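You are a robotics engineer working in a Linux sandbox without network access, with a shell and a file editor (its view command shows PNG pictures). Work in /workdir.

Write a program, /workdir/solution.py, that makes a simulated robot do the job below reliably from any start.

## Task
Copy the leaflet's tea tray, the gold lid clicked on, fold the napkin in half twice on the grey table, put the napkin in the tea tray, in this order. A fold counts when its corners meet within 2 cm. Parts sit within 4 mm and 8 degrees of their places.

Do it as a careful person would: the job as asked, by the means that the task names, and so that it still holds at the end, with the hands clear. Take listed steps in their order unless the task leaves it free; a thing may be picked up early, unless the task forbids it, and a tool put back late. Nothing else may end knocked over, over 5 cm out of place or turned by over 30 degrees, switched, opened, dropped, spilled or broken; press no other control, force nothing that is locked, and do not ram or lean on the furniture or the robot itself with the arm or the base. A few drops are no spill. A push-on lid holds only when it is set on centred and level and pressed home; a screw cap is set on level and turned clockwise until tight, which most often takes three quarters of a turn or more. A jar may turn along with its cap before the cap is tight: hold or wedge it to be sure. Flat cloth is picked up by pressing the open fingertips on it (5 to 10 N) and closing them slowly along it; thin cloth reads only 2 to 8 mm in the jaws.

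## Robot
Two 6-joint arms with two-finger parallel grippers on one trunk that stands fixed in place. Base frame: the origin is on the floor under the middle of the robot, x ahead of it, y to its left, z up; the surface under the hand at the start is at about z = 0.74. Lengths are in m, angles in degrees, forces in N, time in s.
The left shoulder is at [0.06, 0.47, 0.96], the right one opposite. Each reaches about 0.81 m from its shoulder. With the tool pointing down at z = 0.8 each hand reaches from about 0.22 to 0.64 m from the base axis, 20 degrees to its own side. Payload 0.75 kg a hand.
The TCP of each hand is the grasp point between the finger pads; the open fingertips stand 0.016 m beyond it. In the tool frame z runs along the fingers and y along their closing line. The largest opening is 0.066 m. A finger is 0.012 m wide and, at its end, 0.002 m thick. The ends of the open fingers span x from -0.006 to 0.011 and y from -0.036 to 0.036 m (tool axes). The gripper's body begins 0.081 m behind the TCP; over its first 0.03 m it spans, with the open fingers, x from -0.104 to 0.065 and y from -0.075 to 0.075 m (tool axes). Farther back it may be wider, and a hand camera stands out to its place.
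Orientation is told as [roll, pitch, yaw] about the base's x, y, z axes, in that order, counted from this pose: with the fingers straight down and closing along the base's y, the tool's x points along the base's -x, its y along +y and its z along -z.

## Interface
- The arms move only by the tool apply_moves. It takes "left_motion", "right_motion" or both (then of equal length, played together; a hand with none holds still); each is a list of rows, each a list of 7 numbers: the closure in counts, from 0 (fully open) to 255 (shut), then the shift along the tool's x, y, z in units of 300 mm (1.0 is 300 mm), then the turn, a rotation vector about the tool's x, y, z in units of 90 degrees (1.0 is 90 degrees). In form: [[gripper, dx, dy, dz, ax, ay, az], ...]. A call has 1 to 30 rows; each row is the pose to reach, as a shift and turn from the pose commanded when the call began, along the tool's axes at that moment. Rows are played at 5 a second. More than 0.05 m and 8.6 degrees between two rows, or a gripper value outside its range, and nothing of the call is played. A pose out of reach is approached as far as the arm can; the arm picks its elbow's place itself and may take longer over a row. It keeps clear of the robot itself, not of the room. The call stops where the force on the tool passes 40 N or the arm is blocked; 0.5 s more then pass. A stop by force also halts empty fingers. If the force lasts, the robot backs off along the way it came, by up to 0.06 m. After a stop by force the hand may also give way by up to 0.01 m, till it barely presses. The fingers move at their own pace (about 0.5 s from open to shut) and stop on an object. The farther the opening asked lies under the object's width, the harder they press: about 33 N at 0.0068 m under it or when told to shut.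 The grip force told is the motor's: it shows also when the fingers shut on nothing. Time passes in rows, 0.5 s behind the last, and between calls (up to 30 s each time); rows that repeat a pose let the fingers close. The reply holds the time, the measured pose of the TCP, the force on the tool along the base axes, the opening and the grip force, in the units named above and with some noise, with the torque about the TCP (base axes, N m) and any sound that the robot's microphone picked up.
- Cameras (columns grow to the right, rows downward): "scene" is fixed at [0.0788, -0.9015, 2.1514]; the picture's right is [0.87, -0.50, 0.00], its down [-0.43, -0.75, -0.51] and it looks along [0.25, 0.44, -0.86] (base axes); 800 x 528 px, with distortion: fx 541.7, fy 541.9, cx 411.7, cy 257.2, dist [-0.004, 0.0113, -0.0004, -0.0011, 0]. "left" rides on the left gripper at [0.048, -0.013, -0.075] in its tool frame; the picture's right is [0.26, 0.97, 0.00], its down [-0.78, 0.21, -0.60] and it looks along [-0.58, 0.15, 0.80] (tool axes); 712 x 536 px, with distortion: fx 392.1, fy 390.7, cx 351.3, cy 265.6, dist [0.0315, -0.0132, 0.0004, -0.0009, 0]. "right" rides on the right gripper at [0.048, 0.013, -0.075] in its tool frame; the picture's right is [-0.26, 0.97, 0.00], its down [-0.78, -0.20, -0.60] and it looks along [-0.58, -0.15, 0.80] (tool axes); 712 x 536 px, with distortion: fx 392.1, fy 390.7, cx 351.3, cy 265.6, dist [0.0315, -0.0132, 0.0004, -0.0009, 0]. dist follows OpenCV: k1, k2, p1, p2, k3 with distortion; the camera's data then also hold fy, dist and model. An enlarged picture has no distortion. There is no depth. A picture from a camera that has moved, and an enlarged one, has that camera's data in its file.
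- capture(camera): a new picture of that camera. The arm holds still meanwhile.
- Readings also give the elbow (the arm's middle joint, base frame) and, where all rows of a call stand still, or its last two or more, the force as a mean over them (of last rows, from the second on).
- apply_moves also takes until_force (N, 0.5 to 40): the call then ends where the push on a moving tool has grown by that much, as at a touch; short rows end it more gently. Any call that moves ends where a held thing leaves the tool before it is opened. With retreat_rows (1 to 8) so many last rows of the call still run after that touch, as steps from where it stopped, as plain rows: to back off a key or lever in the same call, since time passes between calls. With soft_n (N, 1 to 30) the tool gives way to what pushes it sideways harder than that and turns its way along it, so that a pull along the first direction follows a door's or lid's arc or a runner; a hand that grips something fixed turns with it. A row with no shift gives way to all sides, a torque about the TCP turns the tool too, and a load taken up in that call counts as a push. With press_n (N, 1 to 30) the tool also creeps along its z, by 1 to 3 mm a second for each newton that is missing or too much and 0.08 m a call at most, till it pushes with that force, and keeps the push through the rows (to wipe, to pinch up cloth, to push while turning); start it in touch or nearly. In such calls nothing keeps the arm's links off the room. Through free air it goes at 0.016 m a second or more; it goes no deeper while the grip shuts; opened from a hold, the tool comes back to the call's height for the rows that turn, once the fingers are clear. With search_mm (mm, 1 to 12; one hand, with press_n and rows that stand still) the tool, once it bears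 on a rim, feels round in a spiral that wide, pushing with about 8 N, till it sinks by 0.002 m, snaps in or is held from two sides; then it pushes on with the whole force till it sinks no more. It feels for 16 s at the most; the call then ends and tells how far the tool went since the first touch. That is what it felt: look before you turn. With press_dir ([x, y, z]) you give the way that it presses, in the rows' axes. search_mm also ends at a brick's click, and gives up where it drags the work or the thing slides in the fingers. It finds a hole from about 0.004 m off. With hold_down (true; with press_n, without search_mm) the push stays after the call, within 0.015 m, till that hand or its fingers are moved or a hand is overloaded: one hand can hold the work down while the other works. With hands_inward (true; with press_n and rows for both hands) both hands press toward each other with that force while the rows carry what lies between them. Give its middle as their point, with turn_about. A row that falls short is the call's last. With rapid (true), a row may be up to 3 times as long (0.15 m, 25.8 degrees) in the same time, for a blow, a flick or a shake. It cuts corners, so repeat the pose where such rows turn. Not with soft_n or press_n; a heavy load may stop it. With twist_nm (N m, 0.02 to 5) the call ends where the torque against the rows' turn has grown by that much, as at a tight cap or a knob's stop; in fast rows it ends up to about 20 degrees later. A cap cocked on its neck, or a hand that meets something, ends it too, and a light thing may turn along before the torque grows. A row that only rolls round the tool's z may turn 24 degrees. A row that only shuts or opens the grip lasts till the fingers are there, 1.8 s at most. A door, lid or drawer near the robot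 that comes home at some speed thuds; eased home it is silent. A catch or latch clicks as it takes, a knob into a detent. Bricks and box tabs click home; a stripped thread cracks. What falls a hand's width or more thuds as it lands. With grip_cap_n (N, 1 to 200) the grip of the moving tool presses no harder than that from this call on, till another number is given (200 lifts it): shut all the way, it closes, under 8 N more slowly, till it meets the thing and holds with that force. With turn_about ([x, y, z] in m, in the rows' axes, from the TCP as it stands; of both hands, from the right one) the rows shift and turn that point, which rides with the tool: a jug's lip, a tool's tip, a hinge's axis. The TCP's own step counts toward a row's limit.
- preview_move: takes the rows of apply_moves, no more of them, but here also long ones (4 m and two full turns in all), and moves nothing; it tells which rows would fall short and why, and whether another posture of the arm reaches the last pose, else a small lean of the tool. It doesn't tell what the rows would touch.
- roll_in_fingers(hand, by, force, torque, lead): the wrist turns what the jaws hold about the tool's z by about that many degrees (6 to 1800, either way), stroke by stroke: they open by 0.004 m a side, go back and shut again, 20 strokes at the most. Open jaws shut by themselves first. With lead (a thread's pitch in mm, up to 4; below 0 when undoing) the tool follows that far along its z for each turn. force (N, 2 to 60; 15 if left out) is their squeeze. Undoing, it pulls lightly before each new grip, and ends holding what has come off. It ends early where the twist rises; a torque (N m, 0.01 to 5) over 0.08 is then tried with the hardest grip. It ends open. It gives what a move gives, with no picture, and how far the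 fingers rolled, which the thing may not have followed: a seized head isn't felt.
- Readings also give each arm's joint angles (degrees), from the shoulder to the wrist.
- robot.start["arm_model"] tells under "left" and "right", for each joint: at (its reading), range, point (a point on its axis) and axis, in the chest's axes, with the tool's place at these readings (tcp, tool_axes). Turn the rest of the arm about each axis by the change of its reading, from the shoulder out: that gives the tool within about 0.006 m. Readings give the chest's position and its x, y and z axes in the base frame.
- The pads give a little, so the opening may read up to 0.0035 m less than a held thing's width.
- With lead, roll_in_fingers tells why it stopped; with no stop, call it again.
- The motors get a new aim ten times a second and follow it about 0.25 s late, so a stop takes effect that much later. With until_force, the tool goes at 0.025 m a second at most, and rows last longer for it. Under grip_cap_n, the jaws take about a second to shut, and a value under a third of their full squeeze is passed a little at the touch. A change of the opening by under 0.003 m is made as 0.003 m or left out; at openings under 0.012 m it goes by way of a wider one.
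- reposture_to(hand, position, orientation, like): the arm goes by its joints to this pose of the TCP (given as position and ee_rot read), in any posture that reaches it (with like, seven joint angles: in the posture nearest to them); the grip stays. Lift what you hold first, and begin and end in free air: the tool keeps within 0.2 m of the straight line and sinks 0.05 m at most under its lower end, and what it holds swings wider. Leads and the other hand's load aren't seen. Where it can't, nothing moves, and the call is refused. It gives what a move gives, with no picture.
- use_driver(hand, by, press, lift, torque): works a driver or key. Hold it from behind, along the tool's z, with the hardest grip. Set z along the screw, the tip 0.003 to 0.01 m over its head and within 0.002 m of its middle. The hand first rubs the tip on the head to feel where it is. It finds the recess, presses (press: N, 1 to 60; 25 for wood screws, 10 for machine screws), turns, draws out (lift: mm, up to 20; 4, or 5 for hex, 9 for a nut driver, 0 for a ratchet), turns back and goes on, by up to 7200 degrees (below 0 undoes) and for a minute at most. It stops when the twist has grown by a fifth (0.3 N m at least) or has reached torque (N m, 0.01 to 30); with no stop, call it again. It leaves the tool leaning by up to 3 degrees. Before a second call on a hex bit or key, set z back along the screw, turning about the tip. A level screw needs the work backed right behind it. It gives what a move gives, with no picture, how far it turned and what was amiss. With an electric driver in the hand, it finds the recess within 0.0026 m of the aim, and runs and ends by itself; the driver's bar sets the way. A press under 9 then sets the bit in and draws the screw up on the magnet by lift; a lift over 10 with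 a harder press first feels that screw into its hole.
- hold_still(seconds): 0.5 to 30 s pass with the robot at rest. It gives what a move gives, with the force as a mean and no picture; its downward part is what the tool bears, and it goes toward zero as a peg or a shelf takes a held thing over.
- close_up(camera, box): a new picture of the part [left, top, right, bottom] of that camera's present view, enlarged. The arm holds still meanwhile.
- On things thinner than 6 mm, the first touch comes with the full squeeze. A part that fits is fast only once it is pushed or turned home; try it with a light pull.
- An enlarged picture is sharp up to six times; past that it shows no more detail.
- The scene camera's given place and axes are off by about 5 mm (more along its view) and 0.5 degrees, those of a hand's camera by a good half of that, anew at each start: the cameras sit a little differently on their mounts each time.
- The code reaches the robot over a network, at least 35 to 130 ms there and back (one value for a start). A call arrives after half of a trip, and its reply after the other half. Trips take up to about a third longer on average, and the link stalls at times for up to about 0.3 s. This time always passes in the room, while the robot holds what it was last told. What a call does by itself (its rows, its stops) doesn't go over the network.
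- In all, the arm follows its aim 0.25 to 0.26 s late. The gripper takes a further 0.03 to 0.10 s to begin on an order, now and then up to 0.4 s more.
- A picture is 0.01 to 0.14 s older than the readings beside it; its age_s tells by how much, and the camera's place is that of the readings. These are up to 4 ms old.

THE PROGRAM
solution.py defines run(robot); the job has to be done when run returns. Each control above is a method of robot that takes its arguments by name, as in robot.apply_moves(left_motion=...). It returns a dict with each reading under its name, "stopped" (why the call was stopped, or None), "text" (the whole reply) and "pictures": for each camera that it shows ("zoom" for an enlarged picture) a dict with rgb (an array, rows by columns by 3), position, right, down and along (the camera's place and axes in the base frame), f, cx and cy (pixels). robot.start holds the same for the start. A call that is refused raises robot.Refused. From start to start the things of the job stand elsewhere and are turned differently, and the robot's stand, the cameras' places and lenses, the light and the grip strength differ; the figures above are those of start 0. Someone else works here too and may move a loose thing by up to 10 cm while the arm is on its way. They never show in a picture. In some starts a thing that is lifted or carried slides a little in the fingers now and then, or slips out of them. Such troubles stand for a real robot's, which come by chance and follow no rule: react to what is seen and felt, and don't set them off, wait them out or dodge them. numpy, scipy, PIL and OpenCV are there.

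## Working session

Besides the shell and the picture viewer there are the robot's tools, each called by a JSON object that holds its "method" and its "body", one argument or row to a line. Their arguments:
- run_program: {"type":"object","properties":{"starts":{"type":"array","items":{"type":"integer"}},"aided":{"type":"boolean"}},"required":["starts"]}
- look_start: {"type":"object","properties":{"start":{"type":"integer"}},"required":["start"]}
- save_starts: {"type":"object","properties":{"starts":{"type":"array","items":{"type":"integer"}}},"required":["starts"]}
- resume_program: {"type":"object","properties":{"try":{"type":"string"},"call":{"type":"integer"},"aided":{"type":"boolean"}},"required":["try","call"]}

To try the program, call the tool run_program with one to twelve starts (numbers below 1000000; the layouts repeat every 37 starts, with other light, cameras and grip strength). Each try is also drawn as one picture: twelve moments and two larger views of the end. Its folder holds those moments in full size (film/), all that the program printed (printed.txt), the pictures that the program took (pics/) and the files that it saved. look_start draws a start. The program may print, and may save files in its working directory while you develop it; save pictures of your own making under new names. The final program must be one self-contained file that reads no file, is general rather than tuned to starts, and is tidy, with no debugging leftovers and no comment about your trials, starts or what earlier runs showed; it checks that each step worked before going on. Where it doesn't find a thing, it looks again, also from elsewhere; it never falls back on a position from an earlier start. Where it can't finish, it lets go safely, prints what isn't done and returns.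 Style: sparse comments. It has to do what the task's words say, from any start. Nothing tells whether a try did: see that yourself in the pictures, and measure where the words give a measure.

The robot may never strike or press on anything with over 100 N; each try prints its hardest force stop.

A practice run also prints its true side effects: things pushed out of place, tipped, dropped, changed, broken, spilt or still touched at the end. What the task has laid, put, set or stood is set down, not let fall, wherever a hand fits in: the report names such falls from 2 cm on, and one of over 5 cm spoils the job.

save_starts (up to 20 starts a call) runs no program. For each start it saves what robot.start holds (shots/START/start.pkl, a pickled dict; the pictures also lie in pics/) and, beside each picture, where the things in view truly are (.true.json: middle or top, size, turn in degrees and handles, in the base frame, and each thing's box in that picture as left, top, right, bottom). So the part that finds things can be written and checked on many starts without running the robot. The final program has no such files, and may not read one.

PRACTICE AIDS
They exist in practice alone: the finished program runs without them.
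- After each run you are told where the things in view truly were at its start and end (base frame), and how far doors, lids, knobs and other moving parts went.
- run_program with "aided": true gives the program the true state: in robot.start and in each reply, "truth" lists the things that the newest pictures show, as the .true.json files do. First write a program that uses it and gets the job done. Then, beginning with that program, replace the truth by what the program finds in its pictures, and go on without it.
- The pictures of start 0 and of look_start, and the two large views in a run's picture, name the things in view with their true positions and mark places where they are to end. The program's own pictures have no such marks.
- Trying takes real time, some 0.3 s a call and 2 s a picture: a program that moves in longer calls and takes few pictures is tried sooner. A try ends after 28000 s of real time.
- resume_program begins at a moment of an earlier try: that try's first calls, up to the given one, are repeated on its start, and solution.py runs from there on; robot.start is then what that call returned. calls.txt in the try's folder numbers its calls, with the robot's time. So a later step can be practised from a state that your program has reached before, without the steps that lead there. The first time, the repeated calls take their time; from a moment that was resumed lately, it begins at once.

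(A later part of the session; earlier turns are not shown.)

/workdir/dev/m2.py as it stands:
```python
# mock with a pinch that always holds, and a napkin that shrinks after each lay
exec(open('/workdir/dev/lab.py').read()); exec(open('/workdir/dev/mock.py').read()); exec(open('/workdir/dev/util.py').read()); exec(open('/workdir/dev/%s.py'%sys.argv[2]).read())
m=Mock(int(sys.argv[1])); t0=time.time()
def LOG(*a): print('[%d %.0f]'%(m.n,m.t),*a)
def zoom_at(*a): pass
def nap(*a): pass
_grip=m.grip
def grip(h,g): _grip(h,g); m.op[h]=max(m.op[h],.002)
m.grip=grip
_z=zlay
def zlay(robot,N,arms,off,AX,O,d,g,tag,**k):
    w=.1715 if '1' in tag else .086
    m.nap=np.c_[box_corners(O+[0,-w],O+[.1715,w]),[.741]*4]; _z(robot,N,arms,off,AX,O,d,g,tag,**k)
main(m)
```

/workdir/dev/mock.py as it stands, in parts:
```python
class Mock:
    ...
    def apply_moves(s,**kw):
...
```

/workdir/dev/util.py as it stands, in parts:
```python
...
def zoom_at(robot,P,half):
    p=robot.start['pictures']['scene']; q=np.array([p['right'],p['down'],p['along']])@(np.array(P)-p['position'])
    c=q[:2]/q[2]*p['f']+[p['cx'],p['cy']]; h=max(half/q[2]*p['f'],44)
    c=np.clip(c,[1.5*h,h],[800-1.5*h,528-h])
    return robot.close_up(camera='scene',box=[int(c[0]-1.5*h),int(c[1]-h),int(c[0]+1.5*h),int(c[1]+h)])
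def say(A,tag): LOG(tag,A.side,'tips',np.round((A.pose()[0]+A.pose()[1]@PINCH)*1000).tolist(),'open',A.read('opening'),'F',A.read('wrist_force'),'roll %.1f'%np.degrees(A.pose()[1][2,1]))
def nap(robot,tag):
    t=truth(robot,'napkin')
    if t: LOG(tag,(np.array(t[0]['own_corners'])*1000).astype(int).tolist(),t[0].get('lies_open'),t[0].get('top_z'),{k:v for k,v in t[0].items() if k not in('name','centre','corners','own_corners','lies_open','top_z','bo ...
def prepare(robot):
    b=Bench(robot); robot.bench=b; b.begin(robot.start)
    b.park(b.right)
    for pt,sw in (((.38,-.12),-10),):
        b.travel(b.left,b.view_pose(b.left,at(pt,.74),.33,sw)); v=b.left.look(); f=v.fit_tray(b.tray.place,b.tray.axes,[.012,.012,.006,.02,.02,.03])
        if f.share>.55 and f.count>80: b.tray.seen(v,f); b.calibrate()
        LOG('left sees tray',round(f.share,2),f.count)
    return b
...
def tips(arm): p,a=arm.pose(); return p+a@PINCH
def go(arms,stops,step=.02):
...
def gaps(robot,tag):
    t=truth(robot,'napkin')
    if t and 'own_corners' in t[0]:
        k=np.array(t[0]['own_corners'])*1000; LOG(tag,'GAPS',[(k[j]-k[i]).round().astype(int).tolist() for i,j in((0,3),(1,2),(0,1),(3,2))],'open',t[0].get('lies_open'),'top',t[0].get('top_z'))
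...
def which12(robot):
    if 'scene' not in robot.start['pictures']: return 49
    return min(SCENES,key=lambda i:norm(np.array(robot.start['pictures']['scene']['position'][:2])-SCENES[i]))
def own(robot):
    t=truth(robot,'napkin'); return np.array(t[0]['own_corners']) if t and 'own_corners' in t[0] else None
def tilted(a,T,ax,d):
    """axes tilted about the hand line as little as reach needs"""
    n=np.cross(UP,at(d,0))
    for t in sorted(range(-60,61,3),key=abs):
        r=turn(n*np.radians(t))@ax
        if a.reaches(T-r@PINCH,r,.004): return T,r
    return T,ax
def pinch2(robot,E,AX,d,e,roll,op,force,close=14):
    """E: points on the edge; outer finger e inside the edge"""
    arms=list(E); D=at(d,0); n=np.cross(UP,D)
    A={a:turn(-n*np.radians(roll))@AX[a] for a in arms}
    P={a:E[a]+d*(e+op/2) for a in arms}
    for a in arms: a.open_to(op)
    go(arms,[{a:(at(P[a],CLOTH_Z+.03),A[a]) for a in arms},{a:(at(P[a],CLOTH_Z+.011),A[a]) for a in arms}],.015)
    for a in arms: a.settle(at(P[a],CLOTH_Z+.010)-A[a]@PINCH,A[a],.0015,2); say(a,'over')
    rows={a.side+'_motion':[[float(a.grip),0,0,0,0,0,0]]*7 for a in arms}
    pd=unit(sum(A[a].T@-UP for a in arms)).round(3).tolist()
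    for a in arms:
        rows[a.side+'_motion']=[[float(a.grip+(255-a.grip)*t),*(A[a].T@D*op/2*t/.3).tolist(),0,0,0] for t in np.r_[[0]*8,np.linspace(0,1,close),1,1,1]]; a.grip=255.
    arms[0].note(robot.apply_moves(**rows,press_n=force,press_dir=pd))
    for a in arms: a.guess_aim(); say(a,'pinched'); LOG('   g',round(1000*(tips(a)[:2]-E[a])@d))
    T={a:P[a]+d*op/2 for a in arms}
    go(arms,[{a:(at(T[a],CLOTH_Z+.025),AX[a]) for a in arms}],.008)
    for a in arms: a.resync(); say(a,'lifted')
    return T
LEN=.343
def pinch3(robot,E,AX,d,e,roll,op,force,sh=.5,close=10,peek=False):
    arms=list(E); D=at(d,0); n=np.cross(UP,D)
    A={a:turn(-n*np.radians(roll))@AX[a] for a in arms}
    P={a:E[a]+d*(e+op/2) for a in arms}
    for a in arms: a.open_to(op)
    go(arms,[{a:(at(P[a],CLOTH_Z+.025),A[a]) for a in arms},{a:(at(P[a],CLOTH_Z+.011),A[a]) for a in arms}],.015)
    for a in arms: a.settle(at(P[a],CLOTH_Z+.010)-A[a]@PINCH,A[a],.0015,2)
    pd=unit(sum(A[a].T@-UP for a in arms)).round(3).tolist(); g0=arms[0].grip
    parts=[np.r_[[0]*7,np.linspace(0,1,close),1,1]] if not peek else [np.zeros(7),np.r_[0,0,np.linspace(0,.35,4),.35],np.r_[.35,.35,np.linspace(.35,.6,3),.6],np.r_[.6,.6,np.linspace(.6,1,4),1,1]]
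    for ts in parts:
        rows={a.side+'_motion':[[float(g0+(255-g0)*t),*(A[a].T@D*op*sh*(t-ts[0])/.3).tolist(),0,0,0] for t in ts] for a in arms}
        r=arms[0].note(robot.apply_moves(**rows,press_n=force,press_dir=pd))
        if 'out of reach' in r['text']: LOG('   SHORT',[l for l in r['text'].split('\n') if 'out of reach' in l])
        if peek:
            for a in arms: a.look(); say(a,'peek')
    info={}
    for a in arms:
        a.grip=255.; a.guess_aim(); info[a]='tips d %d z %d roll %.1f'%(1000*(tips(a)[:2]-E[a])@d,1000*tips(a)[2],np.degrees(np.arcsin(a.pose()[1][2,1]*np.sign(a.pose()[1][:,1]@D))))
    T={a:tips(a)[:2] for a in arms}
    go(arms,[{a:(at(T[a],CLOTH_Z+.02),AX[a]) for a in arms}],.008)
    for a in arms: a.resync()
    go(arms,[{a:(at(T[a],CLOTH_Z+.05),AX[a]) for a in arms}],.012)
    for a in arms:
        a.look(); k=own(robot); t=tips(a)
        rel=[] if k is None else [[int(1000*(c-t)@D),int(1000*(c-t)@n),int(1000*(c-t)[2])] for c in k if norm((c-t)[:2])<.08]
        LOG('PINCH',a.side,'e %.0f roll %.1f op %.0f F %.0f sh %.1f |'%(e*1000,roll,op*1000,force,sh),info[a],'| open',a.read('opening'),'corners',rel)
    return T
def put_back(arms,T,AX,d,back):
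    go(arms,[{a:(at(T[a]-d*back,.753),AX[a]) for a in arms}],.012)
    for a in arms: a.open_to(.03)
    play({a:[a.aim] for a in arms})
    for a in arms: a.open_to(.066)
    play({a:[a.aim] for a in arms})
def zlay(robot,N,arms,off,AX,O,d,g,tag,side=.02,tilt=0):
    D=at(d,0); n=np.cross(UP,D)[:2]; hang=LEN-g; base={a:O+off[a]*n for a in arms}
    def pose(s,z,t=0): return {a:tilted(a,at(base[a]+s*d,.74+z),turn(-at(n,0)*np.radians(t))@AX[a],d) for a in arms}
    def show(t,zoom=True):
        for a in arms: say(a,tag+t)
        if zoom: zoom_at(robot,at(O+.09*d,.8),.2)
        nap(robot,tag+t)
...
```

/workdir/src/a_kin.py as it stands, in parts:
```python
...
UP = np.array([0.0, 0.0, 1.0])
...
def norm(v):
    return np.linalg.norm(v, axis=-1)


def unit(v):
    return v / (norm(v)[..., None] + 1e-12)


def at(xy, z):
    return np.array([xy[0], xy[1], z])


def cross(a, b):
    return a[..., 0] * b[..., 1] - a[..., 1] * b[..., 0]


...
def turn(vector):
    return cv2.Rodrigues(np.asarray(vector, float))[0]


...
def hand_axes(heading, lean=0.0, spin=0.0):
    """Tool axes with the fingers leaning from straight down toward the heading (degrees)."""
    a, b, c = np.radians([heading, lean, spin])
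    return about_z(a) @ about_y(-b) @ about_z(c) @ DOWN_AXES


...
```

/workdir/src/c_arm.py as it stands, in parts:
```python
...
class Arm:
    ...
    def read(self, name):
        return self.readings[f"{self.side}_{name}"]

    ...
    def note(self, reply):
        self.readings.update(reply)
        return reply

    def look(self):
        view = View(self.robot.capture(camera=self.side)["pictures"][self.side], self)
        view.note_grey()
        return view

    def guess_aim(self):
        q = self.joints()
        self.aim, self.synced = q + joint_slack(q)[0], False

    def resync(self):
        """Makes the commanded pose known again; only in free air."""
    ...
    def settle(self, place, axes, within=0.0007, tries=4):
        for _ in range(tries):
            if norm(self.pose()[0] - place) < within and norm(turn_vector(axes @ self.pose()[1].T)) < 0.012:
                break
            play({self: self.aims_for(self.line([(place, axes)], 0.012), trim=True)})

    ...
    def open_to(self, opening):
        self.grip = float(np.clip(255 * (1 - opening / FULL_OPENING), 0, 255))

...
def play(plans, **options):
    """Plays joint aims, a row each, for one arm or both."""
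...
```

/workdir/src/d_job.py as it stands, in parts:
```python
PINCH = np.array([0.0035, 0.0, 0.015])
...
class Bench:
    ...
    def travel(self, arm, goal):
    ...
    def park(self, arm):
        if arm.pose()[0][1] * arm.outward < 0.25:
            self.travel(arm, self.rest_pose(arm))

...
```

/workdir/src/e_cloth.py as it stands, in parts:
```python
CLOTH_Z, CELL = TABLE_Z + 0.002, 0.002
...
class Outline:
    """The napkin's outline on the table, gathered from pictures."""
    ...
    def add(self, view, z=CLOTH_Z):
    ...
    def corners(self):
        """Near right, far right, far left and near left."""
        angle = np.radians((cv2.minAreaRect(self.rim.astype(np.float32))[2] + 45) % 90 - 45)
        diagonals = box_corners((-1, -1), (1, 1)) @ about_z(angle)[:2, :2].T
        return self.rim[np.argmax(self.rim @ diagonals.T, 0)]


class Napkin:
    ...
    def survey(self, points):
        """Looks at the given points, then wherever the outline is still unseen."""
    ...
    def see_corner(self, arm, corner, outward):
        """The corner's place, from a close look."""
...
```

```bash
cd /workdir; python - <<'E'
import re
s=open('dev/util.py').read()
s=s[:s.index('def pinch2')]
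s+='''
LEN=.343
def squeeze(robot,arms,A,D,w0,w1,force,still=7,rows=14,rollto=0.,sh=.5):
    """press and change the opening from w0 to w1; the finger on the +D side stays"""
    pd=unit(sum(A[a].T@-UP for a in arms)).round(3).tolist(); n=np.cross(UP,D); t0=0
    for _ in range(4):
        ts=np.r_[[t0]*still,np.linspace(t0,1,max(int(rows*(1-t0)),2)),1,1]
        ang=lambda t:np.radians(rollto)*min(2*t,1)
        R={a.side+'_motion':[[float(255*(1-(w0+(w1-w0)*t)/.066)),*(A[a].T@D*(w0-w1)*sh*(t-t0)/.3).tolist(),*(A[a].T@-n*(ang(t)-ang(t0))/(np.pi/2)).tolist()] for t in ts] for a in arms}
        r=arms[0].note(robot.apply_moves(**R,press_n=force,press_dir=pd))
        if 'out of reach' in r['text']: LOG('   SHORT',[l for l in r['text'].split('\\n') if 'out of reach' in l])
        if not r['stopped']: break
        t0=ts[min(int(r['stopped'].split('row ')[1].split()[0]),len(ts))-1]; still=2
    for a in arms: a.open_to(w1); a.guess_aim()
def pinch4(robot,E,AX,d,e,op,force,roll=0.,rollto=0.,sh=.5):
    arms=list(E); D=at(d,0); n=np.cross(UP,D)
    A={a:turn(-n*np.radians(roll))@AX[a] for a in arms}
    P={a:E[a]+d*(e+op/2) for a in arms}
    for a in arms: a.open_to(op)
    go(arms,[{a:(at(P[a],CLOTH_Z+.025),A[a]) for a in arms},{a:(at(P[a],CLOTH_Z+.011),A[a]) for a in arms}],.015)
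    for a in arms: a.settle(at(P[a],CLOTH_Z+.010)-A[a]@PINCH,A[a],.0015,2)
    squeeze(robot,arms,A,D,op,0,force,rollto=rollto,sh=sh)
    info={a:'d %d z %d roll %.1f'%(1000*(tips(a)[:2]-E[a])@d,1000*tips(a)[2],np.degrees(np.arcsin(a.pose()[1][2,1]*np.sign(a.pose()[1][:,1]@D)))) for a in arms}
    T={a:tips(a)[:2] for a in arms}
    go(arms,[{a:(at(T[a],CLOTH_Z+.02),AX[a]) for a in arms}],.008)
    for a in arms: a.resync()
    go(arms,[{a:(at(T[a]+.015*d,CLOTH_Z+.06),AX[a]) for a in arms}],.012)
    for a in arms:
        a.look(); k=own(robot); t=tips(a)
        rel=[] if k is None else [[int(1000*(c-t)@D),int(1000*(c-t)@n),int(1000*(c-t)[2])] for c in k if norm((c-t)[:2])<.11]
        LOG('PINCH',a.side,'e %.0f roll %.1f+%.0f op %.0f F %.0f |'%(e*1000,roll,rollto,op*1000,force),info[a],'| open',a.read('opening'),rel)
    return T
def unpinch(robot,T,AX,d,op,force,mode='press',tilt=15):
    arms=list(T); D=at(d,0); n=np.cross(UP,D); lean=lambda a,t:turn(n*np.radians(t))@AX[a]
    go(arms,[{a:(at(T[a]-.006*d,CLOTH_Z+.032),lean(a,tilt)) for a in arms}],.01)
    if mode=='press':
        go(arms,[{a:(at(T[a]-.002*d,CLOTH_Z+.018),lean(a,tilt)) for a in arms},{a:(at(T[a],CLOTH_Z+.008),AX[a]) for a in arms}],.008)
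        for a in arms: a.look()
        nap(robot,'  down')
        squeeze(robot,arms,AX,D,0,op,force,still=5,rows=10)
    else:
        for a in arms: a.look()
        for a in arms: a.open_to(.066)
        play({a:[a.aim] for a in arms})
    for a in arms: a.look(); say(a,'  unpinched')
    nap(robot,'  unpinched')
    go(arms,[{a:(at(tips(a),CLOTH_Z+.04),AX[a]) for a in arms}],.012)
    for a in arms: a.open_to(.066); a.resync()
def zlay(robot,N,arms,off,AX,O,d,g,tag,side=.02):
    D=at(d,0); n=np.cross(UP,D)[:2]; hang=LEN-g; base={a:O+off[a]*n for a in arms}
    def pose(s,z): return {a:tilted(a,at(base[a]+s*d,.74+z),AX[a],d) for a in arms}
    go(arms,[pose(-.015,hang+.025)],.015)
    arms[0].look(); nap(robot,tag+' hang')
    go(arms,[pose(.02,hang+.003),pose(.06,hang-.025),pose(.125,hang-.095)],.012)
    low={}
    for a in arms:
        s=np.sign(off[a]); want=base[a]+s*side*n
        o=Outline(N.bench); o.add(a.look()); near=o.rim[norm(o.rim-want)<.06]
        f=near[np.argmax(near@(s*n-d))] if len(near) else want
        un=bool(len(o.unseen) and np.any(norm(o.unseen-f)<.006))
        LOG('  low corner',a.side,(f*1000).round(),'off',((f-want)*1000).round(),'unseen',un); low[a]=want if un else f
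    nap(robot,tag+' look')
    go(arms,[pose(LEN/2+.035,hang-LEN/2-.012)],.012)
    w=unit(low[arms[1]]-low[arms[0]])*np.sign(off[arms[1]]); m=(low[arms[0]]+low[arms[1]])/2
    base={a:m+off[a]*w for a in arms}; H=LEN/2-g; d=np.array([w[1],-w[0]])
    go(arms,[pose(g+H*.7,H*.8),pose(g+H*.3,H*.55)],.012)
    return {a:base[a]+g*d for a in arms},d
'''
open('dev/util.py','w').write(s)
E
cat > dev/t_u.py <<'E'
# e, opening, release ; two-layer trials: e, opening, force, roll, rollto
VARIANT={49:((.022,.05,'press'),[(.022,.05,7,0,0),(.022,.05,14,0,0),(.022,.06,20,0,0)]),
 86:((.022,.046,'press'),[(.022,.05,14,0,0),(.022,.06,7,0,0),(.01,.05,20,0,0)]),
 123:((.014,.05,'press'),[(-.005,.055,10,2.5,5),(-.005,.055,10,2.5,5),(-.005,.055,7,2.5,0)]),
 160:((.03,.05,'press'),[(.022,.06,10,0,0),(.022,.05,4,0,0),(.022,.066,14,0,0)]),
 197:((.008,.05,'press'),[(.008,.05,7,0,0),(.008,.05,14,0,0),(.008,.06,10,0,0)]),
 234:((.022,.05,'drop'),[(.022,.05,20,0,0),(.022,.05,10,0,0),(.022,.05,4,0,0)]),
 271:((.008,.05,'drop'),[(-.005,.06,10,2.5,5),(-.005,.05,14,2.5,5),(.008,.05,10,0,0)]),
 12:((.022,.055,'press'),[(.022,.055,10,0,0),(.022,.055,10,0,0),(.022,.055,10,0,0)])}
def main(robot):
    b=prepare(robot); N=Napkin(b); R,L=b.right,b.left
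    (e,op,mode),tries=VARIANT[which12(robot)]
    c=N.survey([(.45,.1),(.45,-.1)]).corners(); LOG('corners',(c*1000).round().tolist()); nap(robot,'truth')
    u=unit(c[1]+c[2]-c[0]-c[3]); v=np.array([-u[1],u[0]]); hd=np.degrees(np.arctan2(u[1],u[0]))
    arms=[R,L]; S={R:1,L:-1}; C={R:c[0],L:c[3]}; E={}
    AX={a:hand_axes(hd+S[a]*90,12) for a in arms}
    b.park(L); b.park(R)
    def see():
        for a in arms:
            f=N.see_corner(a,C[a],-u-S[a]*v); LOG('corner close',f is not None and ((f-C[a])*1000).round())
            if f is not None: C[a]=f
            E[a]=C[a]+S[a]*.02*v
    for a in arms: a.open_to(.066); b.travel(a,(at(C[a]+.03*u+S[a]*.01*v,.80)-AX[a]@PINCH,AX[a])); a.resync()
    see(); T=pinch4(robot,E,AX,u,e,op,7); g=e+op
    half=norm(T[L]-T[R])/2; y0=.1
    go(arms,[{a:(at(T[a]+.02*u,.74+.13),AX[a]) for a in arms}],.015)
    AX={a:hand_axes(S[a]*90,12) for a in arms}
    T,u=zlay(robot,N,arms,{R:-half,L:half},AX,np.array([.31,y0]),np.array([1.,0]),g,'fold 1'); v=np.array([-u[1],u[0]])
    unpinch(robot,T,AX,u,op+.003,5,mode)
    C={a:T[a]-g*u-S[a]*.02*v for a in arms}
    for k,t in enumerate(tries+[None]):
        go(arms,[{a:(at(C[a]+.04*u+S[a]*.01*v,.81),AX[a]) for a in arms}],.025)
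        see(); gaps(robot,'FOLD' if k==0 else 'after'); zoom_at(robot,(.39,y0,.75),.15)
        if t is None: break
        e,op,force,roll,rollto=t
        T=pinch4(robot,E,AX,u,e,op,force,roll,rollto)
        unpinch(robot,{a:E[a]+u*(e+op) for a in arms},AX,u,op+.003,min(force,8))
    b.park(L); b.park(R)
E
python dev/m2.py 49 t_u 2>&1 | cut -c1-150 | tail -32
```

```text
[13 21] left sees tray 0.84 449
[23 35] corners [[286.0, -76.0], [622.0, -82.0], [624.0, 260.0], [284.0, 266.0]]
[27 45] corner close [-4.  0.]
[28 45] corner close [-2.  2.]
[33 67] PINCH right e 22 roll 0.0+0 op 50 F 7 | d 68 z 747 roll -0.3 | open 0.002 []
[34 67] PINCH left e 22 roll 0.0+0 op 50 F 7 | d 65 z 750 roll -0.7 | open 0.002 []
[39 87]   low corner right [312. -20.] off [ 2. 56.] unseen True
[40 87]   low corner left [310. 218.] off [  0. -58.] unseen True
Traceback (most recent call last):
  File "/workdir/dev/m2.py", line 14, in <module>
    main(m)
    ~~~~^^^
  File "<string>", line 28, in main
TypeError: cannot unpack non-iterable NoneType object
```

```bash
cd /workdir && ls dev src runs | head -100 && cat dev/util.py && cat dev/t_u.py && cat dev/m2.py
```

```text
dev:
base0.py
cl.py
data.py
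e1.py
e10.py
e2.pkl
e2.py
e3.py
e4.pkl
e4.py
e5.py
e6.pkl
e6.py
e7.py
e8.py
e9.pkl
e9.py
fg.py
fg2.py
fg3.py
fit0.pkl
fit0.py
fr.py
fr2.py
fr3.py
kin.py
lab.py
leaf.py
m.jpg
m1.jpg
m1.py
m2.jpg
m2.py
m3.jpg
mk.sh
mock.py
mont.py
n001.jpg
n002.jpg
n003.jpg
n004.jpg
n005.jpg
n006.jpg
n007.jpg
n008.jpg
n009.jpg
n010.jpg
n011.jpg
n012.jpg
n013.jpg
n014.jpg
n015.jpg
n016.jpg
n017.jpg
ov0.jpg
ov1.jpg
ov2.jpg
ov3.jpg
ov4.jpg
ov5.jpg
ov6.jpg
overview.py
overview.txt
pk.py
prof.py
q.py
rec.py
stats.py
t_cl.py
t_ctl.py
t_data.py
t_e.py
t_fold.py
t_mid.py
t_pinch.py
t_tray.py
t_u.py
t_z.py
util.py
v0.py

runs:
002_start1
004_start1
005_start1
006_start12
006_start3
007_start16
007_start27
008_start1
008_start27
009_start12
009_start15
009_start16
009_start18
009_start2
009_start26
009_start7
009_start9

def truth(robot,name): return [t for t in robot.truth if t['name']==name]
def zoom_at(robot,P,half):
    p=robot.start['pictures']['scene']; q=np.array([p['right'],p['down'],p['along']])@(np.array(P)-p['position'])
    c=q[:2]/q[2]*p['f']+[p['cx'],p['cy']]; h=max(half/q[2]*p['f'],44)
    c=np.clip(c,[1.5*h,h],[800-1.5*h,528-h])
    return robot.close_up(camera='scene',box=[int(c[0]-1.5*h),int(c[1]-h),int(c[0]+1.5*h),int(c[1]+h)])
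def say(A,tag): LOG(tag,A.side,'tips',np.round((A.pose()[0]+A.pose()[1]@PINCH)*1000).tolist(),'open',A.read('opening'),'F',A.read('wrist_force'),'roll %.1f'%np.degrees(A.pose()[1][2,1]))
def nap(robot,tag):
    t=truth(robot,'napkin')
    if t: LOG(tag,(np.array(t[0]['own_corners'])*1000).astype(int).tolist(),t[0].get('lies_open'),t[0].get('top_z'),{k:v for k,v in t[0].items() if k not in('name','centre','corners','own_corners','lies_open','top_z','box')})
def prepare(robot):
    b=Bench(robot); robot.bench=b; b.begin(robot.start)
    b.park(b.right)
    for pt,sw in (((.38,-.12),-10),):
        b.travel(b.left,b.view_pose(b.left,at(pt,.74),.33,sw)); v=b.left.look(); f=v.fit_tray(b.tray.place,b.tray.axes,[.012,.012,.006,.02,.02,.03])
        if f.share>.55 and f.count>80: b.tray.seen(v,f); b.calibrate()
        LOG('left sees tray',round(f.share,2),f.count)
    return b
LAYOUTS={0: [0.337, 0.706, 0.357, -0.218], 1: [0.383, 0.282, 0.285, -0.044], 2: [0.38, 0.452, 0.287, -0.018], 3: [0.279, 0.757, 0.284, -0.046], 4: [0.343, 0.239, 0.342, -0.083], 5: [0.309, 0.173, 0.34, -0.089], 6: [0.373, 0.188, 0.339, -0.097], 7: [0.354, 0.223, 0.284, -0.049], 8: [0.399, 0.237, 0.283, -0.051], 9: [0.244, 0.777, 0.283, -0.054], 10: [0.37, 0.194, 0.347, -0.059], 11: [0.317, 0.157, 0.268, -0.109], 12: [0.338, 0.34, 0.348, -0.044], 13: [0.395, 0.221, 0.348, -0.051], 14: [0.339, 0.701, 0.418, -0.235], 15: [0.345, 0.694, 0.267, -0.111], 16: [0.341, 0.7, 0.318, -0.153], 17: [0.318, 0.726, 0.333, -0.118], 18: [0.359, 0.214, 0.285, -0.041], 19: [0.46, 0.352, 0.339, -0.098], 20: [0.416, 0.328, 0.287, -0.024], 21: [0.352, 0.274, 0.346, -0.061], 22: [0.334, 0.252, 0.337, -0.104], 23: [0.359, 0.213, 0.344, -0.078], 24: [0.406, 0.316, 0.349, -0.041], 25: [0.398, 0.306, 0.35, -0.033], 26: [0.377, 0.179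, 0.333, -0.116], 27: [0.365, 0.204, 0.33, -0.127], 28: [0.372, 0.191, 0.267, -0.111], 29: [0.357, 0.217, 0.344, -0.072], 30: [0.334, 0.253, 0.339, -0.095], 31: [0.381, 0.17, 0.324, -0.141], 32: [0.392, 0.359, 0.347, -0.054], 33: [0.343, 0.694, 0.392, -0.244], 34: [0.359, 0.288, 0.287, -0.028], 35: [0.286, 0.752, 0.279, -0.074], 36: [0.364, 0.205, 0.274, -0.091]}
def which(robot): return min(LAYOUTS,key=lambda i:norm(np.array(robot.start['left_position'][:2]+robot.start['right_position'][:2])-LAYOUTS[i]))
def tips(arm): p,a=arm.pose(); return p+a@PINCH
def go(arms,stops,step=.02):
    now={a:(tips(a),a.pose()[1]) for a in arms}; poses={a:[] for a in arms}
    for k,stop in enumerate(stops):
        rot={a:turn_vector(stop[a][1]@now[a][1].T) for a in arms}
        n=int(max(max(norm(stop[a][0]-now[a][0])/step,np.degrees(norm(rot[a]))/4) for a in arms))+1
        sh=np.arange(1,n+1)/n
        if k==len(stops)-1: sh=np.r_[sh[:-1],1-.4/n,1-.1/n,1]
        for a in arms:
            for s in sh:
                ax=turn(s*rot[a])@now[a][1]; p=now[a][0]+s*(stop[a][0]-now[a][0])-ax@PINCH
                if not a.reaches(p,ax): LOG('   out of reach',a.side,(p*1000).round(),round(a.span(p,ax),3),np.degrees(inverse(a.side,p,ax)).round())
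                poses[a].append(a.drawn_in(p,ax))
        now=stop
    return play({a:a.aims_for(poses[a]) for a in arms})
def corners_from(N,arm,cs,mid):
    o=Outline(N.bench); o.add(arm.look()); out=[]
    for c in cs:
        near=o.rim[norm(o.rim-c)<.05]; f=None
        if len(near):
            f=near[np.argmax(near@(c-mid))]
            if norm(f-c)>.04 or np.any(norm(o.unseen-f)<.008): f=None
        LOG('  corner',None if f is None else ((f-c)*1000).round()); out.append(c if f is None else f)
    return np.array(out)
def gaps(robot,tag):
    t=truth(robot,'napkin')
    if t and 'own_corners' in t[0]:
        k=np.array(t[0]['own_corners'])*1000; LOG(tag,'GAPS',[(k[j]-k[i]).round().astype(int).tolist() for i,j in((0,3),(1,2),(0,1),(3,2))],'open',t[0].get('lies_open'),'top',t[0].get('top_z'))
def pinch(robot,P,AX,op,force,shift=None):
    arms=list(P)
    for a in arms: a.open_to(op)
    go(arms,[{a:(at(P[a],CLOTH_Z+.03),AX[a]) for a in arms},{a:(at(P[a],CLOTH_Z+.009),AX[a]) for a in arms}],.015)
    for a in arms: a.settle(at(P[a],CLOTH_Z+.008)-AX[a]@PINCH,AX[a],.002,2); say(a,'over')
    rows={}
    for a in arms:
        rows[a.side+'_motion']=[[float(a.grip+(255-a.grip)*t),*(AX[a].T@(np.zeros(3) if shift is None else shift)*t/.3).tolist(),0,0,0] for t in np.r_[[0]*8,np.linspace(0,1,14),1,1,1]]; a.grip=255.
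    arms[0].note(robot.apply_moves(**rows,press_n=force,press_dir=unit(sum(AX[a].T@-UP for a in arms)).round(3).tolist()))
    for a in arms: a.guess_aim(); say(a,'pinched')
    go(arms,[{a:(at(P[a]+(0 if shift is None else shift[:2]),CLOTH_Z+.025),AX[a]) for a in arms}],.008)
    for a in arms: a.resync(); say(a,'lifted')
def release(arms):
    for w in (.012,.025,.04,.055):
        for a in arms: a.open_to(w)
        play({a:[a.aim] for a in arms})
SCENES={12:(-0.3769,1.0848),49:(0.3934,-0.9767),86:(-0.6427,0.8131),123:(0.0127,-1.225),160:(-0.4568,0.7088),197:(0.0865,-1.0333),234:(0.0844,-0.0973),271:(0.0328,0.0136)}
def which12(robot):
    if 'scene' not in robot.start['pictures']: return 49
    return min(SCENES,key=lambda i:norm(np.array(robot.start['pictures']['scene']['position'][:2])-SCENES[i]))
def own(robot):
    t=truth(robot,'napkin'); return np.array(t[0]['own_corners']) if t and 'own_corners' in t[0] else None
def tilted(a,T,ax,d):
    """axes tilted about the hand line as little as reach needs"""
    n=np.cross(UP,at(d,0))
    for t in sorted(range(-60,61,3),key=abs):
        r=turn(n*np.radians(t))@ax
        if a.reaches(T-r@PINCH,r,.004): return T,r
    return T,ax

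LEN=.343
def squeeze(robot,arms,A,D,w0,w1,force,still=7,rows=14,rollto=0.,sh=.5):
    """press and change the opening from w0 to w1; the finger on the +D side stays"""
    pd=unit(sum(A[a].T@-UP for a in arms)).round(3).tolist(); n=np.cross(UP,D); t0=0
    for _ in range(4):
        ts=np.r_[[t0]*still,np.linspace(t0,1,max(int(rows*(1-t0)),2)),1,1]
        ang=lambda t:np.radians(rollto)*min(2*t,1)
        R={a.side+'_motion':[[float(255*(1-(w0+(w1-w0)*t)/.066)),*(A[a].T@D*(w0-w1)*sh*(t-t0)/.3).tolist(),*(A[a].T@-n*(ang(t)-ang(t0))/(np.pi/2)).tolist()] for t in ts] for a in arms}
        r=arms[0].note(robot.apply_moves(**R,press_n=force,press_dir=pd))
        if 'out of reach' in r['text']: LOG('   SHORT',[l for l in r['text'].split('\n') if 'out of reach' in l])
        if not r['stopped']: break
        t0=ts[min(int(r['stopped'].split('row ')[1].split()[0]),len(ts))-1]; still=2
    for a in arms: a.open_to(w1); a.guess_aim()
def pinch4(robot,E,AX,d,e,op,force,roll=0.,rollto=0.,sh=.5):
    arms=list(E); D=at(d,0); n=np.cross(UP,D)
    A={a:turn(-n*np.radians(roll))@AX[a] for a in arms}
    P={a:E[a]+d*(e+op/2) for a in arms}
    for a in arms: a.open_to(op)
    go(arms,[{a:(at(P[a],CLOTH_Z+.025),A[a]) for a in arms},{a:(at(P[a],CLOTH_Z+.011),A[a]) for a in arms}],.015)
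    for a in arms: a.settle(at(P[a],CLOTH_Z+.010)-A[a]@PINCH,A[a],.0015,2)
    squeeze(robot,arms,A,D,op,0,force,rollto=rollto,sh=sh)
    info={a:'d %d z %d roll %.1f'%(1000*(tips(a)[:2]-E[a])@d,1000*tips(a)[2],np.degrees(np.arcsin(a.pose()[1][2,1]*np.sign(a.pose()[1][:,1]@D)))) for a in arms}
    T={a:tips(a)[:2] for a in arms}
    go(arms,[{a:(at(T[a],CLOTH_Z+.02),AX[a]) for a in arms}],.008)
    for a in arms: a.resync()
    go(arms,[{a:(at(T[a]+.015*d,CLOTH_Z+.06),AX[a]) for a in arms}],.012)
    for a in arms:
        a.look(); k=own(robot); t=tips(a)
        rel=[] if k is None else [[int(1000*(c-t)@D),int(1000*(c-t)@n),int(1000*(c-t)[2])] for c in k if norm((c-t)[:2])<.11]
        LOG('PINCH',a.side,'e %.0f roll %.1f+%.0f op %.0f F %.0f |'%(e*1000,roll,rollto,op*1000,force),info[a],'| open',a.read('opening'),rel)
    return T
def unpinch(robot,T,AX,d,op,force,mode='press',tilt=15):
    arms=list(T); D=at(d,0); n=np.cross(UP,D); lean=lambda a,t:turn(n*np.radians(t))@AX[a]
    go(arms,[{a:(at(T[a]-.006*d,CLOTH_Z+.032),lean(a,tilt)) for a in arms}],.01)
    if mode=='press':
        go(arms,[{a:(at(T[a]-.002*d,CLOTH_Z+.018),lean(a,tilt)) for a in arms},{a:(at(T[a],CLOTH_Z+.008),AX[a]) for a in arms}],.008)
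        for a in arms: a.look()
        nap(robot,'  down')
        squeeze(robot,arms,AX,D,0,op,force,still=5,rows=10)
    else:
        for a in arms: a.look()
        for a in arms: a.open_to(.066)
        play({a:[a.aim] for a in arms})
    for a in arms: a.look(); say(a,'  unpinched')
    nap(robot,'  unpinched')
    go(arms,[{a:(at(tips(a),CLOTH_Z+.04),AX[a]) for a in arms}],.012)
    for a in arms: a.open_to(.066); a.resync()
def zlay(robot,N,arms,off,AX,O,d,g,tag,side=.02):
    D=at(d,0); n=np.cross(UP,D)[:2]; hang=LEN-g; base={a:O+off[a]*n for a in arms}
    def pose(s,z): return {a:tilted(a,at(base[a]+s*d,.74+z),AX[a],d) for a in arms}
    go(arms,[pose(-.015,hang+.025)],.015)
    arms[0].look(); nap(robot,tag+' hang')
    go(arms,[pose(.02,hang+.003),pose(.06,hang-.025),pose(.125,hang-.095)],.012)
    low={}
    for a in arms:
        s=np.sign(off[a]); want=base[a]+s*side*n
        o=Outline(N.bench); o.add(a.look()); near=o.rim[norm(o.rim-want)<.06]
        f=near[np.argmax(near@(s*n-d))] if len(near) else want
        un=bool(len(o.unseen) and np.any(norm(o.unseen-f)<.006))
        LOG('  low corner',a.side,(f*1000).round(),'off',((f-want)*1000).round(),'unseen',un); low[a]=want if un else f
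    nap(robot,tag+' look')
    go(arms,[pose(LEN/2+.035,hang-LEN/2-.012)],.012)
    w=unit(low[arms[1]]-low[arms[0]])*np.sign(off[arms[1]]); m=(low[arms[0]]+low[arms[1]])/2
    base={a:m+off[a]*w for a in arms}; H=LEN/2-g; d=np.array([w[1],-w[0]])
    go(arms,[pose(g+H*.7,H*.8),pose(g+H*.3,H*.55)],.012)
    return {a:base[a]+g*d for a in arms},d
# e, opening, release ; two-layer trials: e, opening, force, roll, rollto
VARIANT={49:((.022,.05,'press'),[(.022,.05,7,0,0),(.022,.05,14,0,0),(.022,.06,20,0,0)]),
 86:((.022,.046,'press'),[(.022,.05,14,0,0),(.022,.06,7,0,0),(.01,.05,20,0,0)]),
 123:((.014,.05,'press'),[(-.005,.055,10,2.5,5),(-.005,.055,10,2.5,5),(-.005,.055,7,2.5,0)]),
 160:((.03,.05,'press'),[(.022,.06,10,0,0),(.022,.05,4,0,0),(.022,.066,14,0,0)]),
 197:((.008,.05,'press'),[(.008,.05,7,0,0),(.008,.05,14,0,0),(.008,.06,10,0,0)]),
 234:((.022,.05,'drop'),[(.022,.05,20,0,0),(.022,.05,10,0,0),(.022,.05,4,0,0)]),
 271:((.008,.05,'drop'),[(-.005,.06,10,2.5,5),(-.005,.05,14,2.5,5),(.008,.05,10,0,0)]),
 12:((.022,.055,'press'),[(.022,.055,10,0,0),(.022,.055,10,0,0),(.022,.055,10,0,0)])}
def main(robot):
    b=prepare(robot); N=Napkin(b); R,L=b.right,b.left
    (e,op,mode),tries=VARIANT[which12(robot)]
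    c=N.survey([(.45,.1),(.45,-.1)]).corners(); LOG('corners',(c*1000).round().tolist()); nap(robot,'truth')
    u=unit(c[1]+c[2]-c[0]-c[3]); v=np.array([-u[1],u[0]]); hd=np.degrees(np.arctan2(u[1],u[0]))
    arms=[R,L]; S={R:1,L:-1}; C={R:c[0],L:c[3]}; E={}
    AX={a:hand_axes(hd+S[a]*90,12) for a in arms}
    b.park(L); b.park(R)
    def see():
        for a in arms:
            f=N.see_corner(a,C[a],-u-S[a]*v); LOG('corner close',f is not None and ((f-C[a])*1000).round())
            if f is not None: C[a]=f
            E[a]=C[a]+S[a]*.02*v
    for a in arms: a.open_to(.066); b.travel(a,(at(C[a]+.03*u+S[a]*.01*v,.80)-AX[a]@PINCH,AX[a])); a.resync()
    see(); T=pinch4(robot,E,AX,u,e,op,7); g=e+op
    half=norm(T[L]-T[R])/2; y0=.1
    go(arms,[{a:(at(T[a]+.02*u,.74+.13),AX[a]) for a in arms}],.015)
    AX={a:hand_axes(S[a]*90,12) for a in arms}
    T,u=zlay(robot,N,arms,{R:-half,L:half},AX,np.array([.31,y0]),np.array([1.,0]),g,'fold 1'); v=np.array([-u[1],u[0]])
    unpinch(robot,T,AX,u,op+.003,5,mode)
    C={a:T[a]-g*u-S[a]*.02*v for a in arms}
    for k,t in enumerate(tries+[None]):
        go(arms,[{a:(at(C[a]+.04*u+S[a]*.01*v,.81),AX[a]) for a in arms}],.025)
        see(); gaps(robot,'FOLD' if k==0 else 'after'); zoom_at(robot,(.39,y0,.75),.15)
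        if t is None: break
        e,op,force,roll,rollto=t
        T=pinch4(robot,E,AX,u,e,op,force,roll,rollto)
        unpinch(robot,{a:E[a]+u*(e+op) for a in arms},AX,u,op+.003,min(force,8))
    b.park(L); b.park(R)
# mock with a pinch that always holds, and a napkin that shrinks after each lay
exec(open('/workdir/dev/lab.py').read()); exec(open('/workdir/dev/mock.py').read()); exec(open('/workdir/dev/util.py').read()); exec(open('/workdir/dev/%s.py'%sys.argv[2]).read())
m=Mock(int(sys.argv[1])); t0=time.time()
def LOG(*a): print('[%d %.0f]'%(m.n,m.t),*a)
def zoom_at(*a): pass
def nap(*a): pass
_grip=m.grip
def grip(h,g): _grip(h,g); m.op[h]=max(m.op[h],.002)
m.grip=grip
_z=zlay
def zlay(robot,N,arms,off,AX,O,d,g,tag,**k):
    w=.1715 if '1' in tag else .086
    m.nap=np.c_[box_corners(O+[0,-w],O+[.1715,w]),[.741]*4]; _z(robot,N,arms,off,AX,O,d,g,tag,**k)
main(m)
```

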